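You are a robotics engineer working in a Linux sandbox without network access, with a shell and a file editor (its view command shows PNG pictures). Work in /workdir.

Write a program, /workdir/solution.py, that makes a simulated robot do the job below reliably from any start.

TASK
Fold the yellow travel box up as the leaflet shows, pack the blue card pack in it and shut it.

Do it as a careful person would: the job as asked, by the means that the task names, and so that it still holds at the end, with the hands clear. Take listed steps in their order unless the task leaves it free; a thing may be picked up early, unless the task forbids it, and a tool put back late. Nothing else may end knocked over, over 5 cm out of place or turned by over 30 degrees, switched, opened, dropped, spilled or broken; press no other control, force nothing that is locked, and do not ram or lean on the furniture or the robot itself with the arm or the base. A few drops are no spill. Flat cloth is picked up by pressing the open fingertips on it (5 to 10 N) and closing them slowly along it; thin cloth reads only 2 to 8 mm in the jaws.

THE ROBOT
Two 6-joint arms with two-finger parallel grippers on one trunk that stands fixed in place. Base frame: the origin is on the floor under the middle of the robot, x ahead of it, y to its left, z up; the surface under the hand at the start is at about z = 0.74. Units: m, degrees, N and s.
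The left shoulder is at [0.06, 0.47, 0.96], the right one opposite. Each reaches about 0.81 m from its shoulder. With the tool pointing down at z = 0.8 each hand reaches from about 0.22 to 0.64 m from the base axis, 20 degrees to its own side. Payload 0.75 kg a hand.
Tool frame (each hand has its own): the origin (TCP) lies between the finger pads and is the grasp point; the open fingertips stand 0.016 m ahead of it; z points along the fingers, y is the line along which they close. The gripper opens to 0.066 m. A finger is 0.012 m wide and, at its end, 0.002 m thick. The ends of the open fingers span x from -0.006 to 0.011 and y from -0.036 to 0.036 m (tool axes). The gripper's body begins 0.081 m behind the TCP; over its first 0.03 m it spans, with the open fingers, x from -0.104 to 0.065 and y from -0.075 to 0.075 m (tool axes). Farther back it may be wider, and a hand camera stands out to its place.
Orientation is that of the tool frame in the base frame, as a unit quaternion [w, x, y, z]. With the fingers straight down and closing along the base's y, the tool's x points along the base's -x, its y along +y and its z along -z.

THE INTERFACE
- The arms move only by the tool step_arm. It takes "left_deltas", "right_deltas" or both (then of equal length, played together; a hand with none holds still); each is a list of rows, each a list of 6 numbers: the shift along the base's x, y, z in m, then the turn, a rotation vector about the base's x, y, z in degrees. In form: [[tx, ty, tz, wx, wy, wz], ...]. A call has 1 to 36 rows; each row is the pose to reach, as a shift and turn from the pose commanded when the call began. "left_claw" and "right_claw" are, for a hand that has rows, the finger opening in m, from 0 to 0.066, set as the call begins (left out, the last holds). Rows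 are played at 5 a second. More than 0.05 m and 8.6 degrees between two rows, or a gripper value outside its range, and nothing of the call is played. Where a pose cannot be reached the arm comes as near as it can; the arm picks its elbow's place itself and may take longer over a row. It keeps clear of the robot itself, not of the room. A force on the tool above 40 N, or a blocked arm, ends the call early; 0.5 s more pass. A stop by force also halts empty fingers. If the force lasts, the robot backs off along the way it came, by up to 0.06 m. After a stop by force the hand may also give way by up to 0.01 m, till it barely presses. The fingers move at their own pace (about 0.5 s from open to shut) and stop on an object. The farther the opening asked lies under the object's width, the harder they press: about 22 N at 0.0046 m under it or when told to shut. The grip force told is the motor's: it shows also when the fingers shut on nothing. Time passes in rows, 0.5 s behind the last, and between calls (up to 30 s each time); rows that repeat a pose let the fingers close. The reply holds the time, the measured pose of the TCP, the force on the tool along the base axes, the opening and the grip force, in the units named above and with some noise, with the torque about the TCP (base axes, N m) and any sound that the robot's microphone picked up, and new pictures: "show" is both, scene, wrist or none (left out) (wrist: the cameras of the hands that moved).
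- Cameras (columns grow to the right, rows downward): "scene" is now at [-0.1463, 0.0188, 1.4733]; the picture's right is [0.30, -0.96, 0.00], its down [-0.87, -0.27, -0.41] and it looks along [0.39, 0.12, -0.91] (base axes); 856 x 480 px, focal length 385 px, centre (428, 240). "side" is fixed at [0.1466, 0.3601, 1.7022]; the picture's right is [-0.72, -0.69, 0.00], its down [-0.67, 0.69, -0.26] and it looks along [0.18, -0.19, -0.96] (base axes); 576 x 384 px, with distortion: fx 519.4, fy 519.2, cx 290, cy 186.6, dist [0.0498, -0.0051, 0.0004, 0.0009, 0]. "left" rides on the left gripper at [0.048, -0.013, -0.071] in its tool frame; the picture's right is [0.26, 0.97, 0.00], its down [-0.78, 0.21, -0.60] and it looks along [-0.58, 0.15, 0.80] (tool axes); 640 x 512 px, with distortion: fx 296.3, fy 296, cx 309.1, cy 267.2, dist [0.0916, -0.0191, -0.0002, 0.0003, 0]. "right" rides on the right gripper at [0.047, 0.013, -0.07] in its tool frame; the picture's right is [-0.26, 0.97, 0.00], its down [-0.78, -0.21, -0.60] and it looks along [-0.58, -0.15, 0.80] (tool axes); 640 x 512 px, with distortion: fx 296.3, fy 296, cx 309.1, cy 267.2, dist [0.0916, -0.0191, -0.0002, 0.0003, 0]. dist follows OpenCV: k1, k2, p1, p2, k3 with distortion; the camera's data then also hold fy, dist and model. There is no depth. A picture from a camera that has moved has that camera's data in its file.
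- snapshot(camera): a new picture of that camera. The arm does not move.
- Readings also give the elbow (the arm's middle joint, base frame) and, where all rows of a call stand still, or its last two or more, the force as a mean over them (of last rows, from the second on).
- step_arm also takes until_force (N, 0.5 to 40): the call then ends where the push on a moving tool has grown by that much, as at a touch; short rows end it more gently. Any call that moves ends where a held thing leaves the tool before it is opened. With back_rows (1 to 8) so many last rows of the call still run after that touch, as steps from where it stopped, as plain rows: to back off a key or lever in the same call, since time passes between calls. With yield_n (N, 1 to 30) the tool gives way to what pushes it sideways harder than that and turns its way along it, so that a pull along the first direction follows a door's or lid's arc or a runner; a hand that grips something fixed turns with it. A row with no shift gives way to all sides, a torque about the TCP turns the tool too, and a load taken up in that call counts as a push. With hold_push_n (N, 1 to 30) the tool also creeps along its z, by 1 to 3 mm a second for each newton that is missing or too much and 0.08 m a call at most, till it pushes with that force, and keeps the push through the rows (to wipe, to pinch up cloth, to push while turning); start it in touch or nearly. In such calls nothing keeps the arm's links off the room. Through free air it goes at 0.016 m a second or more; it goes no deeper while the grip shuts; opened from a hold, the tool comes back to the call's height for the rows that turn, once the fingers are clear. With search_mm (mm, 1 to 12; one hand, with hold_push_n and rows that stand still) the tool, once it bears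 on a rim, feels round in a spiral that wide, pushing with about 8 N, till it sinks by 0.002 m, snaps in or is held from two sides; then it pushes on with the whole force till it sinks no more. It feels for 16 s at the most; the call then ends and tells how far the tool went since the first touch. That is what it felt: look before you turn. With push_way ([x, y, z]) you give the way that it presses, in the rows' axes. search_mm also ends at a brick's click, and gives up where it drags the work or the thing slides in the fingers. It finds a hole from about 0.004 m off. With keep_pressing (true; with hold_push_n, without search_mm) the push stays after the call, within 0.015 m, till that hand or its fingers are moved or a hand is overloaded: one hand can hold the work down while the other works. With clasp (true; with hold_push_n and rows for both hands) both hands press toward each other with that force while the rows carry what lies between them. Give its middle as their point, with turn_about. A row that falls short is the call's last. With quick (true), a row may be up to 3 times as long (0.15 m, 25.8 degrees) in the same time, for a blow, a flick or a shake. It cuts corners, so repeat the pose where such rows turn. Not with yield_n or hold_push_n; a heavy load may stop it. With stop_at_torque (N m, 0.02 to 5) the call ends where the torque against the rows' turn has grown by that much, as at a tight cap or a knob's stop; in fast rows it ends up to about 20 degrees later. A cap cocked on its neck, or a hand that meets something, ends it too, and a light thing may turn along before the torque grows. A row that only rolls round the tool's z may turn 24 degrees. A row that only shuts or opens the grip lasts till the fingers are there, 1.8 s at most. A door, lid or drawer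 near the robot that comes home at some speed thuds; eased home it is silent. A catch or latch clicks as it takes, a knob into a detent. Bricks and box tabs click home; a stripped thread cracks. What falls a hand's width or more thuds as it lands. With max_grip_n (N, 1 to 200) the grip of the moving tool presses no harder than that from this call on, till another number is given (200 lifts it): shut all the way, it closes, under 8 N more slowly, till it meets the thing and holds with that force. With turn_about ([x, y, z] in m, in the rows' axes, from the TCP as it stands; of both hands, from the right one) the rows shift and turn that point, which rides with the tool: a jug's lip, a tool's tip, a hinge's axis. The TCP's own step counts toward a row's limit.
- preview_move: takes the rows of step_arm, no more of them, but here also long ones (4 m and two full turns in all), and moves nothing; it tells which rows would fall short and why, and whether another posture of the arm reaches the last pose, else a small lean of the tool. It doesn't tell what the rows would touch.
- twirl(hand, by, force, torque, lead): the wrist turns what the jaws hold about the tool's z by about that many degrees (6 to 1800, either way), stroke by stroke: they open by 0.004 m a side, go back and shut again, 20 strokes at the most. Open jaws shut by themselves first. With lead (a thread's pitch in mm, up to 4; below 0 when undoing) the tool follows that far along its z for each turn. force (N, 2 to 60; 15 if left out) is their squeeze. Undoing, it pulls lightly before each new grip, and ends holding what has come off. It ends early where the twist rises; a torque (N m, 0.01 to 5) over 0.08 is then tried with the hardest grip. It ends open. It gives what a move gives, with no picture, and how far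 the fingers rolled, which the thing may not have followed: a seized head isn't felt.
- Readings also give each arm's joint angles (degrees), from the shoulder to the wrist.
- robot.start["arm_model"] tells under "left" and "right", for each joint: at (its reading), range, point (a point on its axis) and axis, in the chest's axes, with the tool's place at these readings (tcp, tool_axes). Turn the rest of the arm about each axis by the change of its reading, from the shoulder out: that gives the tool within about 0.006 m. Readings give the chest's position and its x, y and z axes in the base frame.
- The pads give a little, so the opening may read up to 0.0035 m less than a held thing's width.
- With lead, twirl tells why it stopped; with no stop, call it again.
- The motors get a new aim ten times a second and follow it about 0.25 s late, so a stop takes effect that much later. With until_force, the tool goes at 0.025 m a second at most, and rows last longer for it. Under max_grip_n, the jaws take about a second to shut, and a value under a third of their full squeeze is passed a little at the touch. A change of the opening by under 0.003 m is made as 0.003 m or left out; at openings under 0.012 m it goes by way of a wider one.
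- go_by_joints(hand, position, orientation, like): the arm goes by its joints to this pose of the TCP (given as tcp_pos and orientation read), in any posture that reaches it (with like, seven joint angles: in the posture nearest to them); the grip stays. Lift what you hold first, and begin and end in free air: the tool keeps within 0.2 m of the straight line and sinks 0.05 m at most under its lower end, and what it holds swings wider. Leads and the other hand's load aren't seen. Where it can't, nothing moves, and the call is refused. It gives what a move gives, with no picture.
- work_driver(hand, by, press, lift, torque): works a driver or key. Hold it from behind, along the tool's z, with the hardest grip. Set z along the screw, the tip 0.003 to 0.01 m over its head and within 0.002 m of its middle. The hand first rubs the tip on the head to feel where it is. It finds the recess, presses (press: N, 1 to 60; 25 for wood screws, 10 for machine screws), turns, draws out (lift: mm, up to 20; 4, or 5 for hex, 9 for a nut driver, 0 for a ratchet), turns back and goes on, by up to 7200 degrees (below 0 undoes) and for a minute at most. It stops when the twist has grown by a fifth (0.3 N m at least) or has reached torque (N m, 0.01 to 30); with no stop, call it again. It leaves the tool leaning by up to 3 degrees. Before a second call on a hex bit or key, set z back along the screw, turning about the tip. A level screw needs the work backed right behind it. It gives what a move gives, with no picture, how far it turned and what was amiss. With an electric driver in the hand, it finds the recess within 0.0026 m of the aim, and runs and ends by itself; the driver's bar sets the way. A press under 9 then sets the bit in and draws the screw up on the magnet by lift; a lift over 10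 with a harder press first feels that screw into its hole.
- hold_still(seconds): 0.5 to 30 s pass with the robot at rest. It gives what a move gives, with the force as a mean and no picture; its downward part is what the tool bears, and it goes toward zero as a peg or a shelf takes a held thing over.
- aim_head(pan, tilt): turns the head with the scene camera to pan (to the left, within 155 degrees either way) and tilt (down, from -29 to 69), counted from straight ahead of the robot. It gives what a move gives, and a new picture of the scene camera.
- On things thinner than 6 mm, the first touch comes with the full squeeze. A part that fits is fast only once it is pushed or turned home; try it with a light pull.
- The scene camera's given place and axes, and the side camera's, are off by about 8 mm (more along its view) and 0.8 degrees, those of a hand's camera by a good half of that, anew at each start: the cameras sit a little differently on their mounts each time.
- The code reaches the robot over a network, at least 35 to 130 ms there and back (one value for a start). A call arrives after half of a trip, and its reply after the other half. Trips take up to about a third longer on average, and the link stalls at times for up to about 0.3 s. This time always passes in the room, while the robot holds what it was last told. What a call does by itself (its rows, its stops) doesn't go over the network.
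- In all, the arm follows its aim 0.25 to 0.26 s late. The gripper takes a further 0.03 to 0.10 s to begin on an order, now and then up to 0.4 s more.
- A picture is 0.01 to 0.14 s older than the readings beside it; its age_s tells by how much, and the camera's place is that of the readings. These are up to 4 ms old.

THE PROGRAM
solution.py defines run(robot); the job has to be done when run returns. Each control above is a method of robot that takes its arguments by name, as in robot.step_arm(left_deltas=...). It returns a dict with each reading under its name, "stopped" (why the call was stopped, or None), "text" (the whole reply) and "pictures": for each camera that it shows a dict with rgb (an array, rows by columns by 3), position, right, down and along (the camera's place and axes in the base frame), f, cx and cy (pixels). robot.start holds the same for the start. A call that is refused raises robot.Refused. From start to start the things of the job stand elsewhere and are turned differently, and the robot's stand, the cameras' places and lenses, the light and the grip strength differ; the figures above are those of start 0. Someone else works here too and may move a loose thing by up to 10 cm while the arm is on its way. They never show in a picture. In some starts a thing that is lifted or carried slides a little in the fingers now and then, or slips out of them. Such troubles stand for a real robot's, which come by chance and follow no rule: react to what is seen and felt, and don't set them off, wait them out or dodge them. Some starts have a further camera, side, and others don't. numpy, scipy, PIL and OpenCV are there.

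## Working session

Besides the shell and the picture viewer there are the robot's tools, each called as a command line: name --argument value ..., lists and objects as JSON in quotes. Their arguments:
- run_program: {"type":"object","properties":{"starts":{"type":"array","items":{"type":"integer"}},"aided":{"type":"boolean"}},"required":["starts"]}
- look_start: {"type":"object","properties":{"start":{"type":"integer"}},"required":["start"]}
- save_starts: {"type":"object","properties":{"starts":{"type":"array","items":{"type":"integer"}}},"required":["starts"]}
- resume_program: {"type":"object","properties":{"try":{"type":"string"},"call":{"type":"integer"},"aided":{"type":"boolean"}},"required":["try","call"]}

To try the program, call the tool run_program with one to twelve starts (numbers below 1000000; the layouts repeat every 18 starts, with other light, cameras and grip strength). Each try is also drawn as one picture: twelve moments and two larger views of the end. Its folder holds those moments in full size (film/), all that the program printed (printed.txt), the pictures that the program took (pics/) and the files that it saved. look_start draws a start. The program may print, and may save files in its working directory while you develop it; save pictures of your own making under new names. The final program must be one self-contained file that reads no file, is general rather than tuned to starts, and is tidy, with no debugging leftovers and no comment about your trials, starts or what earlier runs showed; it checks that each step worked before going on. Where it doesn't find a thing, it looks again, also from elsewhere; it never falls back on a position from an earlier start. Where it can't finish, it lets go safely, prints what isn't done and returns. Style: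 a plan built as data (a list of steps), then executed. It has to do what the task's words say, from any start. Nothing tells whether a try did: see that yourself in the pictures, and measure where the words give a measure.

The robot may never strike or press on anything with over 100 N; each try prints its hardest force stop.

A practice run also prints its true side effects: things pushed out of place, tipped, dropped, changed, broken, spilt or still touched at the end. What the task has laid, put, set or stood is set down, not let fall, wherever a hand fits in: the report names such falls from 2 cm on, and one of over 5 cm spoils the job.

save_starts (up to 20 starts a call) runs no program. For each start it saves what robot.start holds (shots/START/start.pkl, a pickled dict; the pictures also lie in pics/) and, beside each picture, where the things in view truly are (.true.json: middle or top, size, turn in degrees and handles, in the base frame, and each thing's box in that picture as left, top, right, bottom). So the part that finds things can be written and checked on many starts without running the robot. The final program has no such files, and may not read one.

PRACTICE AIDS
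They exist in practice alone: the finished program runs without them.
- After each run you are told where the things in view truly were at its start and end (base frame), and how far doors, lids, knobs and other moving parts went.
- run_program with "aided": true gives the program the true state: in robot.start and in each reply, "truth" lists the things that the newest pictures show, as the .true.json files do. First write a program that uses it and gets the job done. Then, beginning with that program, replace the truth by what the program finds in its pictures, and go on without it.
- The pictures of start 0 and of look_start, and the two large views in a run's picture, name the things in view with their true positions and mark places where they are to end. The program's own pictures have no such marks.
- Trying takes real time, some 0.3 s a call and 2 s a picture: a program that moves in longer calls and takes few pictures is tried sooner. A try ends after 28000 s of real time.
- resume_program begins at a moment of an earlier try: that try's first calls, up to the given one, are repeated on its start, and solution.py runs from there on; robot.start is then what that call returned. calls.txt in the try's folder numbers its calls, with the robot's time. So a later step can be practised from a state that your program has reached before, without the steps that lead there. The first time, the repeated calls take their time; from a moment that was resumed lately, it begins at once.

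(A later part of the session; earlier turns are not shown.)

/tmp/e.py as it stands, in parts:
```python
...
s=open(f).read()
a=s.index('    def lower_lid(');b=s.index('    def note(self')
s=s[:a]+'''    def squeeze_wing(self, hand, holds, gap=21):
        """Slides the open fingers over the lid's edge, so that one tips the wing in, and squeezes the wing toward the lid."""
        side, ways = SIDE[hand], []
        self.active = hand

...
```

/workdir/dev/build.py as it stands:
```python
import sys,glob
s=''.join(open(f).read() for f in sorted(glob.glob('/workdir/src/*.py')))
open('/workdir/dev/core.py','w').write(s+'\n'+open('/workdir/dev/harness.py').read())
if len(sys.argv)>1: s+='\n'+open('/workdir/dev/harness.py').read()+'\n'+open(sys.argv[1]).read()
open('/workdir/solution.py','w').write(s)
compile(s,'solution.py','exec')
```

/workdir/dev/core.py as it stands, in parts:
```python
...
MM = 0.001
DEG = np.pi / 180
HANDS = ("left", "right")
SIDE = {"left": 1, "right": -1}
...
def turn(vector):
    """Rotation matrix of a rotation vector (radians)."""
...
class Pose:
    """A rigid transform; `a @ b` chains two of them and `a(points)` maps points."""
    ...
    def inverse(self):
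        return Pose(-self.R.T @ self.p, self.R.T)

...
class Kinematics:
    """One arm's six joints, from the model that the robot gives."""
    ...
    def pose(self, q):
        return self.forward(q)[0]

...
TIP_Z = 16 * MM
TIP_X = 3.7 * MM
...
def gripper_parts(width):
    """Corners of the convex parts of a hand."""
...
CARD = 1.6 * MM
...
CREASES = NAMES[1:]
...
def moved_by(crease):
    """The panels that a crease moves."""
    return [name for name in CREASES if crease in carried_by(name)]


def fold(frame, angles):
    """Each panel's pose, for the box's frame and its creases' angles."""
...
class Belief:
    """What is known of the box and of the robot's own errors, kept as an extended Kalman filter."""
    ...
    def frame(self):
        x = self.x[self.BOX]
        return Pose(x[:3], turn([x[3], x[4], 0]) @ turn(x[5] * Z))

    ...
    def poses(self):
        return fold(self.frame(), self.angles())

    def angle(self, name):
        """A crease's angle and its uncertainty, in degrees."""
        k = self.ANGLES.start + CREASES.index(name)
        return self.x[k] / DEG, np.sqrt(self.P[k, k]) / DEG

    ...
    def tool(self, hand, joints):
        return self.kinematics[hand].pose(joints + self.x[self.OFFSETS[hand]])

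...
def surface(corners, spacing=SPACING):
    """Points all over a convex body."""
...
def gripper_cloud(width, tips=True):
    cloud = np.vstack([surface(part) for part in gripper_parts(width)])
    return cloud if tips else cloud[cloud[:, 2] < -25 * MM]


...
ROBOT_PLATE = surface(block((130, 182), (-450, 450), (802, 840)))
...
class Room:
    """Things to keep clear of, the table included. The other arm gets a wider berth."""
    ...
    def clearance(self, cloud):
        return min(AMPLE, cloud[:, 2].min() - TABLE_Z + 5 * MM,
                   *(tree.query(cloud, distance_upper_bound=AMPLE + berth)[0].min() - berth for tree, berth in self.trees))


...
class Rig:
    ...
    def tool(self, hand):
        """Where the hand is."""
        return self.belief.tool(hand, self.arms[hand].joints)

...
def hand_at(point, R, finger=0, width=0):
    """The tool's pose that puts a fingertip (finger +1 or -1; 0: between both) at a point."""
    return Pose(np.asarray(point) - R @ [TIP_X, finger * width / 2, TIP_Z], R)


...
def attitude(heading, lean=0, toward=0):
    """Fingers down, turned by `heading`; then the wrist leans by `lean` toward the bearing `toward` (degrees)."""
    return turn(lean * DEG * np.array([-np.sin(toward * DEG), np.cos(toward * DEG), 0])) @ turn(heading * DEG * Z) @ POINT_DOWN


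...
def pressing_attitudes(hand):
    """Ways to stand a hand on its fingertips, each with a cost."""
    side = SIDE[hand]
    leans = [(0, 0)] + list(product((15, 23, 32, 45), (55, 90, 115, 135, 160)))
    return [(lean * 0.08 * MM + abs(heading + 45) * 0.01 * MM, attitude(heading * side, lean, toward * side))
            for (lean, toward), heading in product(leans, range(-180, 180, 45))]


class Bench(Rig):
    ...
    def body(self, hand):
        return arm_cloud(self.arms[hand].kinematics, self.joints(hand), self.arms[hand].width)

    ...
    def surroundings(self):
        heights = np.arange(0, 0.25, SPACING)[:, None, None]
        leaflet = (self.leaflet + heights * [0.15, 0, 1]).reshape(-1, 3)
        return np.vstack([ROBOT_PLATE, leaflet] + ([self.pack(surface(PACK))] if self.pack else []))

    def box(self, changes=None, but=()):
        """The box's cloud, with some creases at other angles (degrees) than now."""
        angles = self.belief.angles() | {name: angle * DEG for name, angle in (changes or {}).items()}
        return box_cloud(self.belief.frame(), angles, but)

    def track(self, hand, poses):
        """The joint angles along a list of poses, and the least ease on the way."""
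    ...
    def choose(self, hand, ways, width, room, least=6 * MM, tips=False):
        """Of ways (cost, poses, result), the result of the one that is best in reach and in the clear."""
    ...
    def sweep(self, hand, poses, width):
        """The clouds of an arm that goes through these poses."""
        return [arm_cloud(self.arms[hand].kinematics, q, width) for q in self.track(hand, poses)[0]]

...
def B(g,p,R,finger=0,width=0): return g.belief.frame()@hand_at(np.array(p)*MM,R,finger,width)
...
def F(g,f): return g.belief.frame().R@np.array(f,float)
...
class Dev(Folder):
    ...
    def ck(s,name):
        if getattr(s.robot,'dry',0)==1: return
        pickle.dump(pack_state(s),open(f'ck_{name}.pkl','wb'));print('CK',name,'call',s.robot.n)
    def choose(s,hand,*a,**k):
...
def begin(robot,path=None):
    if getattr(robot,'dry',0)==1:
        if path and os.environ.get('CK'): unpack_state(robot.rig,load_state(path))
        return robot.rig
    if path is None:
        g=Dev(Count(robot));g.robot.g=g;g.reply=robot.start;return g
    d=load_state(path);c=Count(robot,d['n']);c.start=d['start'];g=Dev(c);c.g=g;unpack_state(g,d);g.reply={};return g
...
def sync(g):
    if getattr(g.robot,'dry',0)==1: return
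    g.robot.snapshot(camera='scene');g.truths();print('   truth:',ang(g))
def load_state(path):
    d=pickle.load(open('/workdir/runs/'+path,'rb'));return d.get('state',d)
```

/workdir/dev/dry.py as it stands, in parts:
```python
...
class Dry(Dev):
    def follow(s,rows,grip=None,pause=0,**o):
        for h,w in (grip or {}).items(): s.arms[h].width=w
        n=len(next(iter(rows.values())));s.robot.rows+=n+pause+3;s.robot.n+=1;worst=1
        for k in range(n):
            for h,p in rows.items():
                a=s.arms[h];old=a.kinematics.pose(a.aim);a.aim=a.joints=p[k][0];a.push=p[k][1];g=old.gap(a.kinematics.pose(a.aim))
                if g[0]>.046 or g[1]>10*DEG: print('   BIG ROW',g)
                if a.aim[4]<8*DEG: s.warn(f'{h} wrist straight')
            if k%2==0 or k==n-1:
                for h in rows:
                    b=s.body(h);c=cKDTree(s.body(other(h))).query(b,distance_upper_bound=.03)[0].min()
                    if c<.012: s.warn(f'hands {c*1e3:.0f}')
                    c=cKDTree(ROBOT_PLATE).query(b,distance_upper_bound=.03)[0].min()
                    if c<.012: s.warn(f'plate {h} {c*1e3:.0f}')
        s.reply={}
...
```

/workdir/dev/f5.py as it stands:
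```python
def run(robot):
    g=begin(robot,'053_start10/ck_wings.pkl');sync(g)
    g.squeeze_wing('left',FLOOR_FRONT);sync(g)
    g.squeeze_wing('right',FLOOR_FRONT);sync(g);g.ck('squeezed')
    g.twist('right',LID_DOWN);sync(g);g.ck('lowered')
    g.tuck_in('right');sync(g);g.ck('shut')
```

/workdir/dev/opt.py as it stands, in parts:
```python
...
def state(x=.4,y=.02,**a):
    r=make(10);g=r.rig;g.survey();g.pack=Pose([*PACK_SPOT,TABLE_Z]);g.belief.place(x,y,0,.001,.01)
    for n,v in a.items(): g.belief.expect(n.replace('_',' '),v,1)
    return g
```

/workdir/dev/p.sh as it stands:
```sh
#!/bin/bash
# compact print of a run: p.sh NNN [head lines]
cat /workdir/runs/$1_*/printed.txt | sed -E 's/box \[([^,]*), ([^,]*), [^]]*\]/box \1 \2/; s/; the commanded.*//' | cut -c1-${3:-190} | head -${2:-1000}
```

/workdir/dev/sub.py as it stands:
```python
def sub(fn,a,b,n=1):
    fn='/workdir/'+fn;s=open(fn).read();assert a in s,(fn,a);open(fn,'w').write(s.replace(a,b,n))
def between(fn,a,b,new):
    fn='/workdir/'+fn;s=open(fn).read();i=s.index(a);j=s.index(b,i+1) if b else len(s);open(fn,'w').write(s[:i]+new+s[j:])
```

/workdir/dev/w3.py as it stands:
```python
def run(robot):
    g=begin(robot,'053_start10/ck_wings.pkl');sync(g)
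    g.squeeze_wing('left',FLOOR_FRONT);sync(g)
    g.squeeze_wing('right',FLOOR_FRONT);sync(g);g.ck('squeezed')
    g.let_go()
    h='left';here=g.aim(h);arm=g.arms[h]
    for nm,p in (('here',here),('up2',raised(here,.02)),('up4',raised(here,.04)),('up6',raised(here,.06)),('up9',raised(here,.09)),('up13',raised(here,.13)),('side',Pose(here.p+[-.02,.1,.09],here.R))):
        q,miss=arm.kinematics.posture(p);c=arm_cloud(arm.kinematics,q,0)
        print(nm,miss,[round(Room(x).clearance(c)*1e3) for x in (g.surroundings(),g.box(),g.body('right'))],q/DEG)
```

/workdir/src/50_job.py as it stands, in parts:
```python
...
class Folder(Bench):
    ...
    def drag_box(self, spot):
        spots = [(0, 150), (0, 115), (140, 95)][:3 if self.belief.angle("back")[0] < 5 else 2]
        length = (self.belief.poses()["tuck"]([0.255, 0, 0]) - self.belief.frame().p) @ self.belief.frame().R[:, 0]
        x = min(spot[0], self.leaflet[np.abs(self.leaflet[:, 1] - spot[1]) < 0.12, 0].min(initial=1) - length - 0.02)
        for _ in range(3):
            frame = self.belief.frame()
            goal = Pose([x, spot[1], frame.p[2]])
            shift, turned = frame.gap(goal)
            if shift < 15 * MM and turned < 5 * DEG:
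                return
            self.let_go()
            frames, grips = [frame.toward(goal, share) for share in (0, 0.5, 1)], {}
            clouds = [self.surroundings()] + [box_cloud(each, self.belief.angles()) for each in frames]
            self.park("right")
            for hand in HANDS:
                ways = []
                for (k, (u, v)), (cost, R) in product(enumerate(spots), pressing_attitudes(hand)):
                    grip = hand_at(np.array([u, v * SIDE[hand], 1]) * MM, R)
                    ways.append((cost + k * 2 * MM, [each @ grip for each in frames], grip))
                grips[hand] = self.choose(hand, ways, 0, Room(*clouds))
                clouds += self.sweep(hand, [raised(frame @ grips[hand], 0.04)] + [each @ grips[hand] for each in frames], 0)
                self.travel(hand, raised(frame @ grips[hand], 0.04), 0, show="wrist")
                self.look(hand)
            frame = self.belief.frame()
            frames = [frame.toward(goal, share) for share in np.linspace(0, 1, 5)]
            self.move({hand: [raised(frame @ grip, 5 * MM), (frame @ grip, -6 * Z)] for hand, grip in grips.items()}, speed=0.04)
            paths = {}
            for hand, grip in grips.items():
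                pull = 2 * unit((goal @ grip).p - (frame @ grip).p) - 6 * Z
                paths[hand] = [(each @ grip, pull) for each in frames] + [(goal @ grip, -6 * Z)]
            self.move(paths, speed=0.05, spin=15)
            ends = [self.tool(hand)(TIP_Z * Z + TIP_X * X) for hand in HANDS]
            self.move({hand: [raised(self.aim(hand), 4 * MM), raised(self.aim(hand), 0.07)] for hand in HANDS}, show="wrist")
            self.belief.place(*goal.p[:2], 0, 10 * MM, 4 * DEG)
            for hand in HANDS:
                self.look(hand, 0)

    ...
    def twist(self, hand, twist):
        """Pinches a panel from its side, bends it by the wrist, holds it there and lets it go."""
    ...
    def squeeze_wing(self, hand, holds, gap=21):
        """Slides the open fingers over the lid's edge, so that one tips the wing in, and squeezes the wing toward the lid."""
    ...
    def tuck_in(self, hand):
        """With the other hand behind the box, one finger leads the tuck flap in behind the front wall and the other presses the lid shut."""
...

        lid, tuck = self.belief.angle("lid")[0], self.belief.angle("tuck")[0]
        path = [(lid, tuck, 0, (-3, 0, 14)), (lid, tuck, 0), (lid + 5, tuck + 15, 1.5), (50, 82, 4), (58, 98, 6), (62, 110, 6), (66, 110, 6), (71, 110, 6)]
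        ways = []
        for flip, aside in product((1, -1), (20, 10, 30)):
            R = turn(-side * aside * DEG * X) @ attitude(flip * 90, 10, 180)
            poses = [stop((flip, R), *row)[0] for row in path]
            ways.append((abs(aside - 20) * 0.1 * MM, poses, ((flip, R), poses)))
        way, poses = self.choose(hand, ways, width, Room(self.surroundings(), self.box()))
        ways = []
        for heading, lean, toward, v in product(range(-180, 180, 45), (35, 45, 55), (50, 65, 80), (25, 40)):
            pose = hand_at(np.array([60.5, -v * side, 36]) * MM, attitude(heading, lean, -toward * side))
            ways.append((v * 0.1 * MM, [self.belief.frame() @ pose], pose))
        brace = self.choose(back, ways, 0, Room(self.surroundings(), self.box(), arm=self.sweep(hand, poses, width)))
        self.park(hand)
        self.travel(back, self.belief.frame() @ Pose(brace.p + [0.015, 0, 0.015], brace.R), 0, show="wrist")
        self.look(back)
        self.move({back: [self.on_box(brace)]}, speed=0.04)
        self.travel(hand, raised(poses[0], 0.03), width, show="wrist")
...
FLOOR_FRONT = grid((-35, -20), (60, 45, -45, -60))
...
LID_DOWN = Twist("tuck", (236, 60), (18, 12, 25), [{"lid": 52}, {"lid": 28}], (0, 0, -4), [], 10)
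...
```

```bash
cd /workdir && cat >> dev/w3.py <<'EOF'
    print({n:round(g.belief.angle(n)[0]) for n in CREASES})
    c=g.body('left');B=g.box();d,i=cKDTree(c).query(B);k=d.argmin();print(g.belief.frame().inverse()(B[k])*1e3,here.inverse()(c[i[k]])*1e3)
EOF
CK=1 python3 dev/dry.py dev/w3.py 10 | tail -3
```

```text
{'front': 90, 'back': 90, 'lid': -22, 'tuck': 48, 'left front ear': 90, 'left back ear': 90, 'left outer': 89, 'left top': 89, 'left inner': 91, 'left wing': 86, 'right front ear': 90, 'right back ear': 90, 'right outer': 89, 'right top': 90, 'right inner': 89, 'right wing': 86}
[-30.66  87.37  48.13] [12.95 -9.81 -5.33]
   calls 24 robot time 79 cpu 7
```

```bash
cd /workdir && python3 - <<'EOF'
import sys;sys.path.insert(0,'dev')
from sub import *
sub('dev/dry.py','a.aim=a.joints=p[k][0];','a.aim=a.joints=p[k][0]-s.belief.x[Belief.OFFSETS[h]];')
EOF
CK=1 python3 dev/dry.py dev/f5.py 10
```

```text
== layout 10
  chose left clear 25 cost 0.0 ease 15 (15, -1)
  chose right clear 15 cost -0.7 ease 6 tip [-20. -45.   1.] lean 0 to -180 cube -0 stays
  chose right clear 25 cost 0.0 ease 20 (15, 1)
  chose left clear 15 cost 3.4 ease 22 tip [-20.  45.   1.] lean 0 to -180 cube 90 
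  chose right clear 24 cost 1.0 ease 20 along [-0.21  0.98  0.  ] x [ 0.98  0.21 -0.  ]
   FAILED the right hand has no room to work ['run', 'tuck_in', 'choose', 'choose']
   calls 33 robot time 107 cpu 8
```

```bash
cd /workdir && python3 - <<'EOF'
import sys;sys.path.insert(0,'dev')
from sub import *
sub('src/50_job.py','way, poses = self.choose(hand, ways, width, Room(self.surroundings(), self.box()))\n        ways = []\n        for heading','way, poses = self.choose(hand, ways, width, Room(self.surroundings(), self.box(but=moved_by("lid"))))\n        ways = []\n        for heading')
EOF
python3 dev/build.py dev/f5.py && CK=1 python3 dev/dry.py dev/f5.py 10
```

```text
== layout 10
  chose left clear 25 cost 0.0 ease 15 (15, -1)
  chose right clear 15 cost -0.7 ease 6 tip [-20. -45.   1.] lean 0 to -180 cube -0 stays
  chose right clear 25 cost 0.0 ease 20 (15, 1)
  chose left clear 15 cost 3.4 ease 22 tip [-20.  45.   1.] lean 0 to -180 cube 90 
  chose right clear 24 cost 1.0 ease 20 along [-0.21  0.98  0.  ] x [ 0.98  0.21 -0.  ]
  chose right clear 25 cost 0.0 ease 20 (1, array([[-0.  , -0.98,  0.17],
       [-0.94,  0.06,  0.34],
       [-0.34, -0.16, -0.93]]))
  chose left clear 6 cost 4.0 ease 4 tip [60. 40. 36.] lean 45 to 65 cube 173
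   FAILED the left hand cannot reach [0.52 0.09 0.8 ] ['run', 'tuck_in', 'travel']
   calls 34 robot time 111 cpu 9
```

```bash
cd /workdir && cat > dev/w4.py <<'EOF'
from opt import *
base=dict(front=90,back=90,lid=28,tuck=48,left_wing=86,right_wing=86)
for h in HANDS:
    for n in ('front ear','back ear','outer','top','inner'): base[f'{h} {n}'.replace(' ','_')]=90
FULL=np.vstack([surface(p,4*MM) for p in gripper_parts(0.0016)])
for x in (.33,.36,.40,.43):
    g=state(x,.035,**base);g.pack=None;F=g.belief.frame()
    R=turn(20*DEG*X)@attitude(90,10,180);poses=[]
    for lid,tuck in ((28,48),(50,82),(62,110),(71,110)):
        panel=fold(Pose(),{"back":90*DEG,"lid":lid*DEG,"tuck":tuck*DEG})["tuck"];poses.append(F@hand_at(panel([.2417,0,-CARD/2]),R,1,.056))
    print('x',x,'front ease',g.track('right',poses)[1]/DEG,'plate',min(Room(ROBOT_PLATE).clearance(c) for c in g.sweep('right',poses,.056)))
    room=Room(g.surroundings(),g.box(),arm=g.sweep('right',poses,.056));box=cKDTree(g.box());res=[]
    for heading,lean,toward,v in product(range(-180,180,20),(25,35,45,52),(50,65,80,90),(25,40)):
        P=F@hand_at(np.array([60.5,v,36])*MM,attitude(heading,lean,toward))
        c=room.clearance(P(gripper_cloud(0,False)))
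        if c<.004: continue
        e=g.track('left',[P,Pose(P.p+[.012,0,.015],P.R)])[1]/DEG
        l=(F.inverse()@P)(FULL);k=(l[:,2]<.048)&(l[:,1]<.09);j=l[k][l[k][:,0].argmin()]
        res.append((c*1e3-.6*max(0,15-e),heading,lean,toward,v,round(c*1e3),round(e),(j*1e3).round()))
    for r in sorted(res,key=lambda r:-r[0])[:6]: print('  ',*r[1:])
EOF
cd dev && python3 w4.py
```

```text
x 0.33 front ease 25.2037814378012 plate 0.025
   -40 52 50 40 20 16 [56. 43. 37.]
   -40 52 50 25 20 15 [56. 28. 37.]
   -40 45 50 40 19 19 [56. 43. 37.]
   -20 45 50 25 17 17 [56. 27. 38.]
   -20 45 50 40 17 19 [56. 42. 38.]
   -40 45 50 25 17 18 [56. 28. 37.]
x 0.36 front ease 27.351400348149276 plate 0.025
   -40 45 50 40 19 14 [56. 43. 37.]
   -40 52 50 40 20 11 [56. 43. 37.]
   -40 52 50 25 20 9 [56. 28. 37.]
   -20 45 50 40 17 14 [56. 42. 38.]
   -20 45 50 25 17 12 [56. 27. 38.]
   -40 45 50 25 17 12 [56. 28. 37.]
x 0.4 front ease 26.350278613016947 plate 0.025
   -40 45 50 40 19 4 [56. 43. 37.]
   -40 52 50 40 20 1 [56. 43. 37.]
   -20 45 50 40 17 4 [56. 42. 38.]
   0 35 50 40 14 9 [56. 41. 38.]
   -40 35 50 40 14 9 [56. 45. 44.]
   60 35 50 40 14 10 [57. 41. 46.]
x 0.43 front ease 23.00337922282726 plate 0.025
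   -20 45 65 40 10 9 [55. 41. 37.]
   60 35 65 40 7 11 [56. 45. 48.]
   -120 35 65 40 7 12 [55. 40. 46.]
   -120 45 65 40 8 10 [56. 42. 46.]
   60 45 65 40 8 9 [57. 46. 47.]
   -20 52 65 40 9 6 [56. 41. 37.]
```

```bash
cd /workdir && python3 - <<'EOF'
import sys;sys.path.insert(0,'dev')
from sub import *
f='src/50_job.py'
sub(f,'''        spots = [(0, 150), (0, 115), (140, 95)][:3 if self.belief.angle("back")[0] < 5 else 2]
        length''','''        def spots(hand):
            if self.belief.angle(hand + " outer")[0] < 5:
                return [(0, 150, 1), (0, 115, 1), (140, 95, 1)][:3 if self.belief.angle("back")[0] < 5 else 2]
            return [(-10, 86.5, 48)] if self.belief.angle(hand + " top")[0] > 80 else [(-20, 55, 1), (0, 55, 1)]

        length''')
sub(f,'''                for (k, (u, v)), (cost, R) in product(enumerate(spots), pressing_attitudes(hand)):
                    grip = hand_at(np.array([u, v * SIDE[hand], 1]) * MM, R)''','''                for (k, (u, v, w)), (cost, R) in product(enumerate(spots(hand)), pressing_attitudes(hand)):
                    grip = hand_at(np.array([u, v * SIDE[hand], w]) * MM, R)''')
sub(f,'''            ends = [self.tool(hand)(TIP_Z * Z + TIP_X * X) for hand in HANDS]
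''','')
sub(f,'product(range(-180, 180, 45), (35, 45, 55), (50, 65, 80), (25, 40))','product((-40, -20, 60, -120), (35, 45), (50, 65), (25, 40))')
EOF
cat > dev/f5.py <<'EOF'
def run(robot):
    g=begin(robot,'053_start10/ck_wings.pkl');sync(g)
    g.drag_box((.35,.03));sync(g);g.ck('near')
    g.squeeze_wing('left',FLOOR_FRONT);sync(g)
    g.squeeze_wing('right',FLOOR_FRONT);sync(g);g.ck('squeezed')
    g.twist('right',LID_DOWN);sync(g);g.ck('lowered')
    g.tuck_in('right');sync(g);g.ck('shut')
EOF
python3 dev/build.py dev/f5.py && CK=1 python3 dev/dry.py dev/f5.py 10
```

```text
== layout 10
  chose left clear 13 cost 5.0 ease 13 tip [-10.  87.  48.] lean 45 to 115 cube 7
  chose right clear 11 cost 4.4 ease 19 tip [-10. -87.  48.] lean 32 to -160 cube 49
  chose left clear 25 cost 0.0 ease 29 (15, 1)
  chose right clear 15 cost 3.4 ease 19 tip [-20. -45.   1.] lean 0 to -180 cube -90 
  chose right clear 25 cost 0.0 ease 26 (15, 1)
  chose left clear 15 cost 3.4 ease 28 tip [-20.  45.   1.] lean 0 to -180 cube 90 
  chose right clear 24 cost 1.0 ease 24 along [-0.21  0.98  0.  ] x [ 0.98  0.21 -0.  ]
  chose right clear 25 cost 0.0 ease 26 (1, array([[-0.  , -0.98,  0.17],
       [-0.94,  0.06,  0.34],
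       [-0.34, -0.16, -0.93]]))
  chose left clear 19 cost 4.0 ease 15 tip [60. 40. 36.] lean 45 to 50 cube 140
   calls 57 robot time 189 cpu 11
```

resume_program --try "053_start10" --call 418 --aided true

```text
start 10: the program crashed; ended at 1147 s after 67 calls; force stops 0; side effects: none; picture: runs/054_start10/film.png
truly, at the start (base frame, m): yellow travel box middle [0.398, 0.168, 0.741], turned -76.0 degrees; blue card pack middle [0.419, -0.208, 0.752], turned -86.0 degrees; yellow travel box inside top [0.402, 0.169, 0.742], turned -76.0 degrees; yellow travel box left outer wall middle [0.37, 0.279, 0.741], turned to -0.0 degrees (shut 90.0, open 0.0); yellow travel box left front ear middle [0.295, 0.258, 0.741], turned to -0.0 degrees (shut 90.0, open 0.0); yellow travel box left wall top middle [0.364, 0.304, 0.741], turned to 0.0 degrees (shut 90.0, open 0.0); yellow travel box left inner wall middle [0.357, 0.329, 0.741], turned to 0.0 degrees (shut 90.0, open 0.0); yellow travel box front wall middle [0.322, 0.149, 0.741], turned to 0.0 degrees (shut 90.0, open 0.0); yellow travel box left back ear middle [0.446, 0.297, 0.741], turned to 0.0 degrees (shut 90.0, open 0.0); yellow travel box back wall middle [0.475, 0.188, 0.741], turned to -0.0 degrees (shut 90.0, open 0.0); yellow travel box right front ear middle [0.351, 0.04, 0.741], turned to -0.0 degrees (shut 90.0, open 0.0); yellow travel box left lid wing middle [0.529, 0.305, 0.741], turned to 0.0 degrees (shut 90.0, open 0.0); yellow travel box right inner wall middle [0.439, 0.008, 0.741], turned to 0.0 degrees (shut 90.0, open 0.0); yellow travel box right wall top middle [0.433, 0.033, 0.741], turned to 0.0 degrees (shut 90.0, open 0.0); yellow travel box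 right outer wall middle [0.427, 0.058, 0.741], turned to 0.0 degrees (shut 90.0, open 0.0); yellow travel box lid middle [0.551, 0.208, 0.741], turned to -0.0 degrees (shut 90.0, open 0.0)
truly, at the end (base frame, m): yellow travel box middle [0.362, 0.028, 0.741], turned -91.0 degrees; blue card pack middle [0.354, 0.024, 0.754], turned -90.0 degrees; yellow travel box inside top [0.366, 0.028, 0.742], turned -91.0 degrees; yellow travel box right lid wing middle [0.426, -0.067, 0.846], turned to 46.2 degrees (shut 90.0, open 0.0); yellow travel box right wall top middle [0.36, -0.06, 0.788], turned to 90.3 degrees (shut 90.0, open 0.0); yellow travel box right front ear middle [0.328, -0.06, 0.763], turned to 89.5 degrees (shut 90.0, open 0.0); yellow travel box right outer wall middle [0.36, -0.063, 0.765], turned to 89.4 degrees (shut 90.0, open 0.0); yellow travel box right inner wall middle [0.36, -0.058, 0.765], turned to 88.8 degrees (shut 90.0, open 0.0); yellow travel box tuck flap middle [0.449, 0.027, 0.908], turned to 48.4 degrees (shut 90.0, open 0.0); yellow travel box lid middle [0.438, 0.027, 0.839], turned to -22.1 degrees (shut 90.0, open 0.0); yellow travel box front wall middle [0.305, 0.029, 0.764], turned to 89.7 degrees (shut 90.0, open 0.0); yellow travel box back wall middle [0.417, 0.027, 0.765], turned to 90.1 degrees (shut 90.0, open 0.0); yellow travel box left lid wing middle [0.425, 0.11, 0.848], turned to 89.5 degrees (shut 90.0, open 0.0); yellow travel box left wall top middle [0.363, 0.117, 0.788], turned to 88.6 degrees (shut 90.0, open 0.0); yellow travel box left inner wall middle [0.363, 0.114, 0.765], turned to 90.6 degrees (shut 90.0, open 0.0); yellow travel box left front ear middle [0.331, 0.117, 0.763], turned to 89.5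 degrees (shut 90.0, open 0.0)
truly, parts that move: yellow travel box left outer wall turns from 90 (shut) to 0 (open) degrees: -0 at the start, -0 to 90.6 on the way, 89.4 at the end; yellow travel box left front ear turns from 90 (shut) to 0 (open) degrees: -0 at the start, -0 to 89.5 on the way, 89.5 at the end; yellow travel box left wall top turns from 90 (shut) to 0 (open) degrees: 0 at the start, 0 to 88.6 on the way, 88.6 at the end; yellow travel box left inner wall turns from 90 (shut) to 0 (open) degrees: 0 at the start, 0 to 90.6 on the way, 90.6 at the end; yellow travel box front wall turns from 90 (shut) to 0 (open) degrees: 0 at the start, 0 to 89.7 on the way, 89.7 at the end; yellow travel box left back ear turns from 90 (shut) to 0 (open) degrees: 0 at the start, 0 to 89.5 on the way, 89.5 at the end; yellow travel box back wall turns from 90 (shut) to 0 (open) degrees: -0 at the start, -0 to 90.6 on the way, 90.1 at the end; yellow travel box right front ear turns from 90 (shut) to 0 (open) degrees: -0 at the start, -0 to 90 on the way, 89.5 at the end
55 35 0 seen 48 0.70
[8] squeezed: tip [ 89.6 -34.  135.7] f [-1.  0.  0.] w 21 box [0.356, 0.029, 0.741] -1 t0 back=90 front=90 lfe=90 li=91 lo=89 lt=89 lw=90 lid=-19 ri=89 rt=90 rw=46 tf=44 | bel 355 35 0 seen 48 0.70
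[9] wing 86: tip [  96.9 -140.4  135.5] f [ 3.  2. -1.] w 56 box [0.356, 0.029, 0.741] -1 t0 back=90 front=90 lfe=90 li=91 lo=89 lt=89 lw=90 lid=-19 ri=89 rt=90 rw=46 tf=44 | bel 354 37 0 seen 95 0.80
   truth: box [0.356, 0.029, 0.741] -1 t0 back=90 front=90 lfe=90 li=91 lo=89 lt=89 lw=90 lid=-19 ri=89 rt=90 rw=46 tf=44
CK squeezed call 469
  chose right clear 25 cost 1.0 ease 24 along [-0.21  0.98  0.  ] x [ 0.98  0.21 -0.  ]
[10] pinched: tip [ 93.  -48.4 193.5] f [-2. -2.  0.] w 0 box [0.359, 0.028, 0.741] 1 t0 back=90 front=90 lfe=90 li=91 lo=89 lt=89 lw=90 lid=-22 ri=89 ro=89 rt=90 rw=46 tf=40 | bel 355 37 1 seen 257 0.89
[11] bent: tip [-48.1 -49.3 129.8] f [ 1. -0. -0.] w 0 box [0.362, 0.028, 0.741] -1 t0 back=90 front=90 lfe=90 li=91 lt=89 lw=90 lid=-22 rfe=90 ri=89 ro=89 rt=90 rw=46 tf=48 | bel 355 37 1 seen 257 0.89
[12] back: tip [ -5.8 -52.3 169.1] f [-0. -0. -2.] w 0 box [0.362, 0.028, 0.741] -1 t0 back=90 front=90 lfe=90 li=91 lo=89 lt=89 lw=90 lid=-22 ri=89 ro=89 rt=90 rw=46 tf=48 | bel 355 37 1 seen 257 0.89
[13] rest: tip [ -28.3 -123.   163.7] f [ 2.  2. -2.] w 40 box [0.362, 0.028, 0.741] -1 t0 back=90 front=90 lfe=90 li=91 lt=89 lw=90 lid=-22 rfe=90 ri=89 ro=89 rt=90 rw=46 tf=48 | bel 359 37 0 seen 103 0.44
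   truth: box [0.362, 0.028, 0.741] -1 t0 back=90 front=90 lfe=90 li=91 lt=89 lw=90 lid=-22 rfe=90 ri=89 ro=89 rt=90 rw=46 tf=48
CK lowered call 485
  chose right clear 25 cost 0.0 ease 15 (-1, array([[-0.  ,  0.98,  0.17],
       [ 0.94, -0.06,  0.34],
       [ 0.34,  0.16, -0.93]]))
Traceback (most recent call last):
  File "solution.py", line 1790, in run
    g.tuck_in('right');sync(g);g.ck('shut')
    ~~~~~~~~~^^^^^^^^^
  File "solution.py", line 1542, in tuck_in
    brace = self.choose(back, ways, 0, Room(self.surroundings(), self.box(), arm=self.sweep(hand, poses, width)))
  File "solution.py", line 1721, in choose
    r=super().choose(hand,*a,**k)
  File "solution.py", line 959, in choose
    raise Failed(f"the {hand} hand has no room to work")
<run_path>.Failed: the left hand has no room to work
```

```bash
cd /workdir && dev/p.sh 054 60 230
```

```text
   truth: box 0.429 0.039 -8 t0 back=90 front=90 lfe=90 li=91 lo=89 lt=89 lw=44 lid=-22 ri=89 ro=89 rt=90 rw=45 tf=48
  chose left clear 13 cost 5.0 ease 13 tip [-10.  87.  48.] lean 45 to 115 cube 7
  chose right clear 11 cost 4.4 ease 19 tip [-10. -87.  48.] lean 32 to -160 cube 49
   truth: box 0.355 0.025 -1 t0 front=90 lfe=90 li=90 lo=89 lt=89 lw=44 lid=-22 rbe=90 rfe=90 ri=89 ro=89 rt=90 rw=45
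CK near call 428
  chose left clear 25 cost 0.0 ease 28 (15, 1)
  chose right clear 15 cost 3.4 ease 18 tip [-20. -45.   1.] lean 0 to -180 cube -90 
[0] in 90: tip [ 82.6  91.  106.6] f [ 3.  0. -3.] w 32 box 0.355 0.025 -1 t0 back=90 front=90 lbe=90 li=90 lo=89 lt=89 lw=82 lid=-20 ri=89 ro=89 rt=90 rw=45 tf=48 | bel 355 31 -0 seen 115 0.75
[1] in 62: tip [ 79.2  60.2 109.2] f [-3.  3.  2.] w 32 box 0.355 0.025 -1 t0 back=90 front=90 lbe=90 li=90 lo=89 lt=89 lw=128 lid=-20 ri=89 ro=89 rt=90 rw=45 tf=48 | bel 355 31 -0 seen 115 0.75
[2] in 46: tip [ 81.1  48.2 108.1] f [-3.  2.  2.] w 32 box 0.355 0.025 -1 t0 back=90 front=90 lbe=90 li=90 lo=89 lt=89 lw=126 lid=-22 ri=89 ro=89 rt=90 rw=45 tf=48 | bel 355 31 -0 seen 115 0.75
  KEY 441 stopped in row 4 (left hand) the held thing left the tool
[3] squeezed: tip [ 78.2  44.9 107.8] f [-0. -2.  3.] w 20 box 0.355 0.029 -1 t0 back=90 front=90 lbe=90 li=91 lo=89 lt=89 lw=151 lid=-21 ri=89 ro=89 rt=90 rw=45 tf=48 | bel 355 31 -0 seen 115 0.75
[4] wing 86: tip [ 90.8 146.3 104.4] f [ 2. -1. -2.] w 56 box 0.355 0.029 -1 t0 back=90 front=90 li=91 lo=89 lt=89 lw=90 lid=-21 ri=89 ro=89 rt=90 rw=45 tf=48 | bel 355 34 1 seen 191 0.77
   truth: box 0.355 0.029 -1 t0 back=90 front=90 li=91 lo=89 lt=89 lw=90 lid=-21 ri=89 ro=89 rt=90 rw=45 tf=48
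  chose right clear 25 cost 0.0 ease 25 (15, 1)
  chose left clear 15 cost 3.4 ease 28 tip [-20.  45.   1.] lean 0 to -180 cube 90 
[5] in 90: tip [ 88.5 -75.5 134.6] f [ 0. -0. -1.] w 32 box 0.355 0.029 -1 t0 back=90 front=90 lfe=90 li=91 lo=89 lt=89 lw=90 lid=-20 ri=89 rt=90 rw=46 tf=48 | bel 355 35 0 seen 48 0.70
[6] in 62: tip [ 84.7 -44.4 135.6] f [-3. -2.  1.] w 32 box 0.355 0.029 -1 t0 back=90 front=90 lfe=90 li=91 lo=89 lt=89 lw=90 lid=-17 ri=89 rt=90 rw=46 tf=48 | bel 355 35 0 seen 48 0.70
[7] in 46: tip [ 88.  -32.8 134.3] f [-4. -2.  2.] w 32 box 0.355 0.029 -1 t0 back=90 front=90 lfe=90 li=91 lo=89 lt=89 lw=90 lid=-17 ri=89 rt=90 rw=46 tf=48 | bel 355 35 0 seen 48 0.70
[8] squeezed: tip [ 89.6 -34.  135.7] f [-1.  0.  0.] w 21 box 0.356 0.029 -1 t0 back=90 front=90 lfe=90 li=91 lo=89 lt=89 lw=90 lid=-19 ri=89 rt=90 rw=46 tf=44 | bel 355 35 0 seen 48 0.70
[9] wing 86: tip [  96.9 -140.4  135.5] f [ 3.  2. -1.] w 56 box 0.356 0.029 -1 t0 back=90 front=90 lfe=90 li=91 lo=89 lt=89 lw=90 lid=-19 ri=89 rt=90 rw=46 tf=44 | bel 354 37 0 seen 95 0.80
   truth: box 0.356 0.029 -1 t0 back=90 front=90 lfe=90 li=91 lo=89 lt=89 lw=90 lid=-19 ri=89 rt=90 rw=46 tf=44
CK squeezed call 469
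  chose right clear 25 cost 1.0 ease 24 along [-0.21  0.98  0.  ] x [ 0.98  0.21 -0.  ]
[10] pinched: tip [ 93.  -48.4 193.5] f [-2. -2.  0.] w 0 box 0.359 0.028 1 t0 back=90 front=90 lfe=90 li=91 lo=89 lt=89 lw=90 lid=-22 ri=89 ro=89 rt=90 rw=46 tf=40 | bel 355 37 1 seen 257 0.89
[11] bent: tip [-48.1 -49.3 129.8] f [ 1. -0. -0.] w 0 box 0.362 0.028 -1 t0 back=90 front=90 lfe=90 li=91 lt=89 lw=90 lid=-22 rfe=90 ri=89 ro=89 rt=90 rw=46 tf=48 | bel 355 37 1 seen 257 0.89
[12] back: tip [ -5.8 -52.3 169.1] f [-0. -0. -2.] w 0 box 0.362 0.028 -1 t0 back=90 front=90 lfe=90 li=91 lo=89 lt=89 lw=90 lid=-22 ri=89 ro=89 rt=90 rw=46 tf=48 | bel 355 37 1 seen 257 0.89
[13] rest: tip [ -28.3 -123.   163.7] f [ 2.  2. -2.] w 40 box 0.362 0.028 -1 t0 back=90 front=90 lfe=90 li=91 lt=89 lw=90 lid=-22 rfe=90 ri=89 ro=89 rt=90 rw=46 tf=48 | bel 359 37 0 seen 103 0.44
   truth: box 0.362 0.028 -1 t0 back=90 front=90 lfe=90 li=91 lt=89 lw=90 lid=-22 rfe=90 ri=89 ro=89 rt=90 rw=46 tf=48
CK lowered call 485
  chose right clear 25 cost 0.0 ease 15 (-1, array([[-0.  ,  0.98,  0.17],
       [ 0.94, -0.06,  0.34],
       [ 0.34,  0.16, -0.93]]))
Traceback (most recent call last):
  File "solution.py", line 1790, in run
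    g.tuck_in('right');sync(g);g.ck('shut')
    ~~~~~~~~~^^^^^^^^^
  File "solution.py", line 1542, in tuck_in
    brace = self.choose(back, ways, 0, Room(self.surroundings(), self.box(), arm=self.sweep(hand, poses, width)))
  File "solution.py", line 1721, in choose
    r=super().choose(hand,*a,**k)
  File "solution.py", line 959, in choose
    raise Failed(f"the {hand} hand has no room to work")
<run_path>.Failed: the left hand has no room to work
```

View /workdir/runs/054_start10/sheet.png

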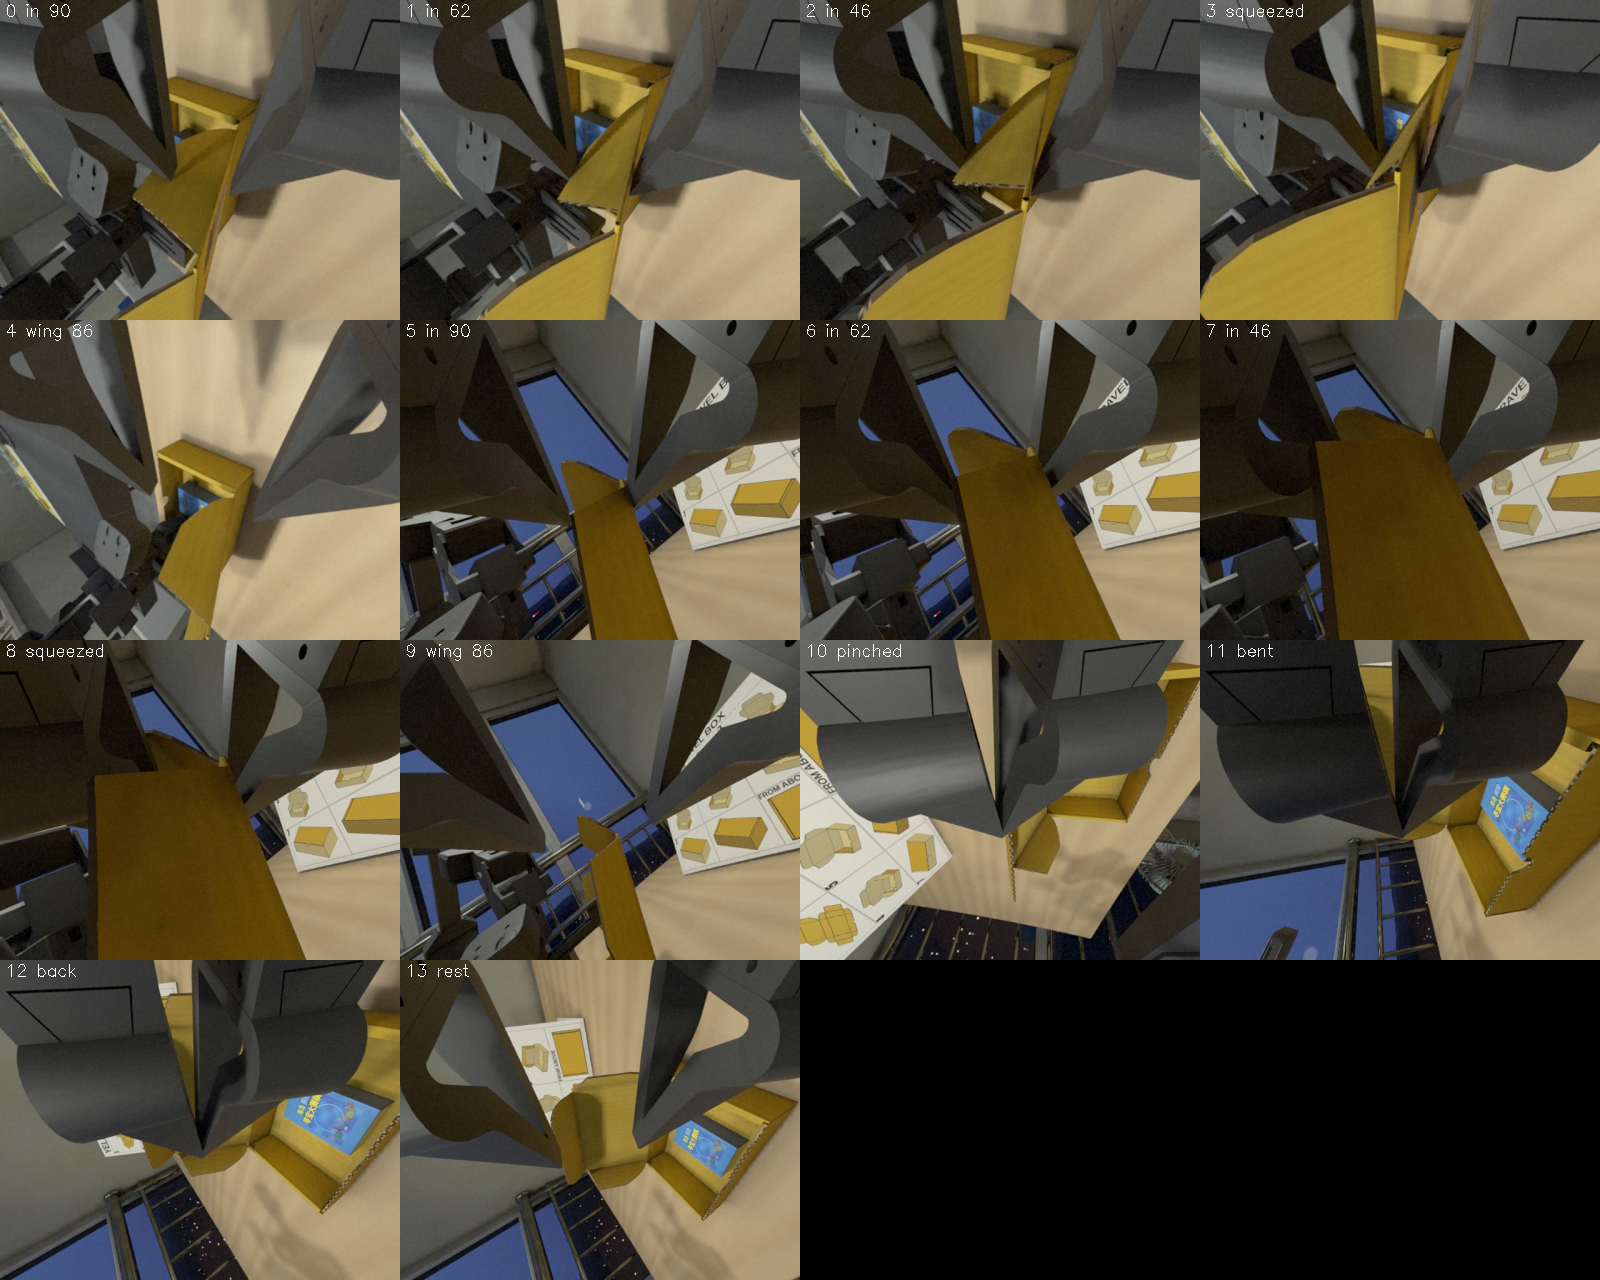

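```bash
cd /workdir && grep KEY runs/054_start10/printed.txt; grep -h "KEY" runs/0*/printed.txt | sed -E 's/KEY [0-9]+//; s/row [0-9]+/row N/' | sort | uniq -c | sort -rn | cut -c1-330 | head; cat > dev/w5.py <<'EOF'
import sys;sys.path.insert(0,'/workdir/dev')
from core import *
L=pickle.load(open('/workdir/runs/054_start10/log.pkl','rb'));d=load_state('054_start10/ck_near.pkl');K={h:Kinematics(d['start'],h) for h in HANDS}
for n,k,a in L:
    if 436<=n<=456: print(n,k,*[(h[0],((K[h].pose(a[h][1]).p-K[h].pose(a[h][4]).p)*1e3).round(1),a[h][2].round()) for h in HANDS])
EOF
python3 dev/w5.py
```

```text
  KEY 441 stopped in row 4 (left hand) the held thing left the tool; the commanded pose is now the measured one
      8    taken 
      6    stopped in row N (left hand) the held thing left the tool; the commanded pose is now the measured one
      3    stops so far 1, the hardest at 40 N
      2    stops so far 1
      1    stops so far 1, the hardest at 41 N
      1    stopped in row N (right hand) the force on the tool passed its limit at 40 N (the readings are from after the stop); the commanded pose is now the measured one
      1    stopped in row N (left hand) the force on the tool passed its limit at 41 N (the readings are from after the stop); the commanded pose is now the measured one
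      1    stopped in row N (left hand) the force on the tool passed its limit at 40 N (the readings are from after the stop); the commanded pose is now the measured one
      1    stopped in row N (left hand) the force on the tool passed its limit at 40 N (the readings are from after the stop) (hand on the other arm); the commanded pose is now the measured one
      1    stopped in row N (left hand) the arm was blocked; the commanded pose is now the measured one
437 step_arm ('l', array([-3.4, -3. ,  0.7]), array([-3.,  3.,  2.])) ('r', array([-1. , -2.1,  0.9]), array([-2., -3., 20.]))
439 step_arm ('l', array([-1.5,  0.9, -0.4]), array([-3.,  2.,  2.])) ('r', array([-1. , -2.1,  0.9]), array([-3., -3., 20.]))
441 step_arm ('l', array([-3.4, -4.2, -0.8]), array([ 0., -2.,  2.])) ('r', array([-0.7,  0.1,  0.7]), array([0., 1., 5.]))
442 step_arm ('l', array([-2.3, -3. , -1.3]), array([-2., -2.,  3.])) ('r', array([-0.3,  0.5,  0.8]), array([1., 2., 1.]))
443 hold_still ('l', array([-1. , -2.4, -1.9]), array([-0., -2.,  3.])) ('r', array([-0.3,  0.3,  0.8]), array([2., 1., 0.]))
445 step_arm ('l', array([ 0.2,  1.2, -3. ]), array([ 3., -1., -3.])) ('r', array([-0.3,  0.3,  0.8]), array([-0.,  1.,  1.]))
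446 step_arm ('l', array([ 0.1,  0.1, -2.5]), array([ 2., -1., -2.])) ('r', array([-0.3,  0.3,  0.8]), array([-1.,  1., -1.]))
449 step_arm ('l', array([-1.3,  0.8, -2.2]), array([ 2., -1., -2.])) ('r', array([ 8.4, 13. , 25.7]), array([-1.,  0., -2.]))
450 step_arm ('l', array([-1.3,  1. , -1.9]), array([ 2., -1., -2.])) ('r', array([ 7.6, 14.4, 25.3]), array([2., 2., 1.]))
451 step_arm ('l', array([-1.5,  1.2, -1.2]), array([ 0., -0., -1.])) ('r', array([ 7.3, 13.2, 24.9]), array([2., 1., 0.]))
452 step_arm ('l', array([-2.6,  0.4, -0.7]), array([ 1., -1.,  1.])) ('r', array([ 6.8, 12.7, 24.6]), array([1., 2., 0.]))
453 step_arm ('l', array([-3.7,  0.6,  0. ]), array([-1.,  0., 22.])) ('r', array([ 6.8, 12.6, 24.6]), array([ 1.,  0., -0.]))
454 step_arm ('l', array([-3.7,  0.6,  0. ]), array([-1., -1., 23.])) ('r', array([ 7. , 12.5, 25.6]), array([-4., -1.,  2.]))
455 step_arm ('l', array([-3.7,  0.6,  0. ]), array([-1.,  0., 23.])) ('r', array([ 7.5, 12.5, 25.9]), array([-1., -0.,  1.]))
456 step_arm ('l', array([-3.6,  0.6,  0. ]), array([-2., -1., 22.])) ('r', array([ 6.9, 13.5, 25.9]), array([-3., -2.,  2.]))
```

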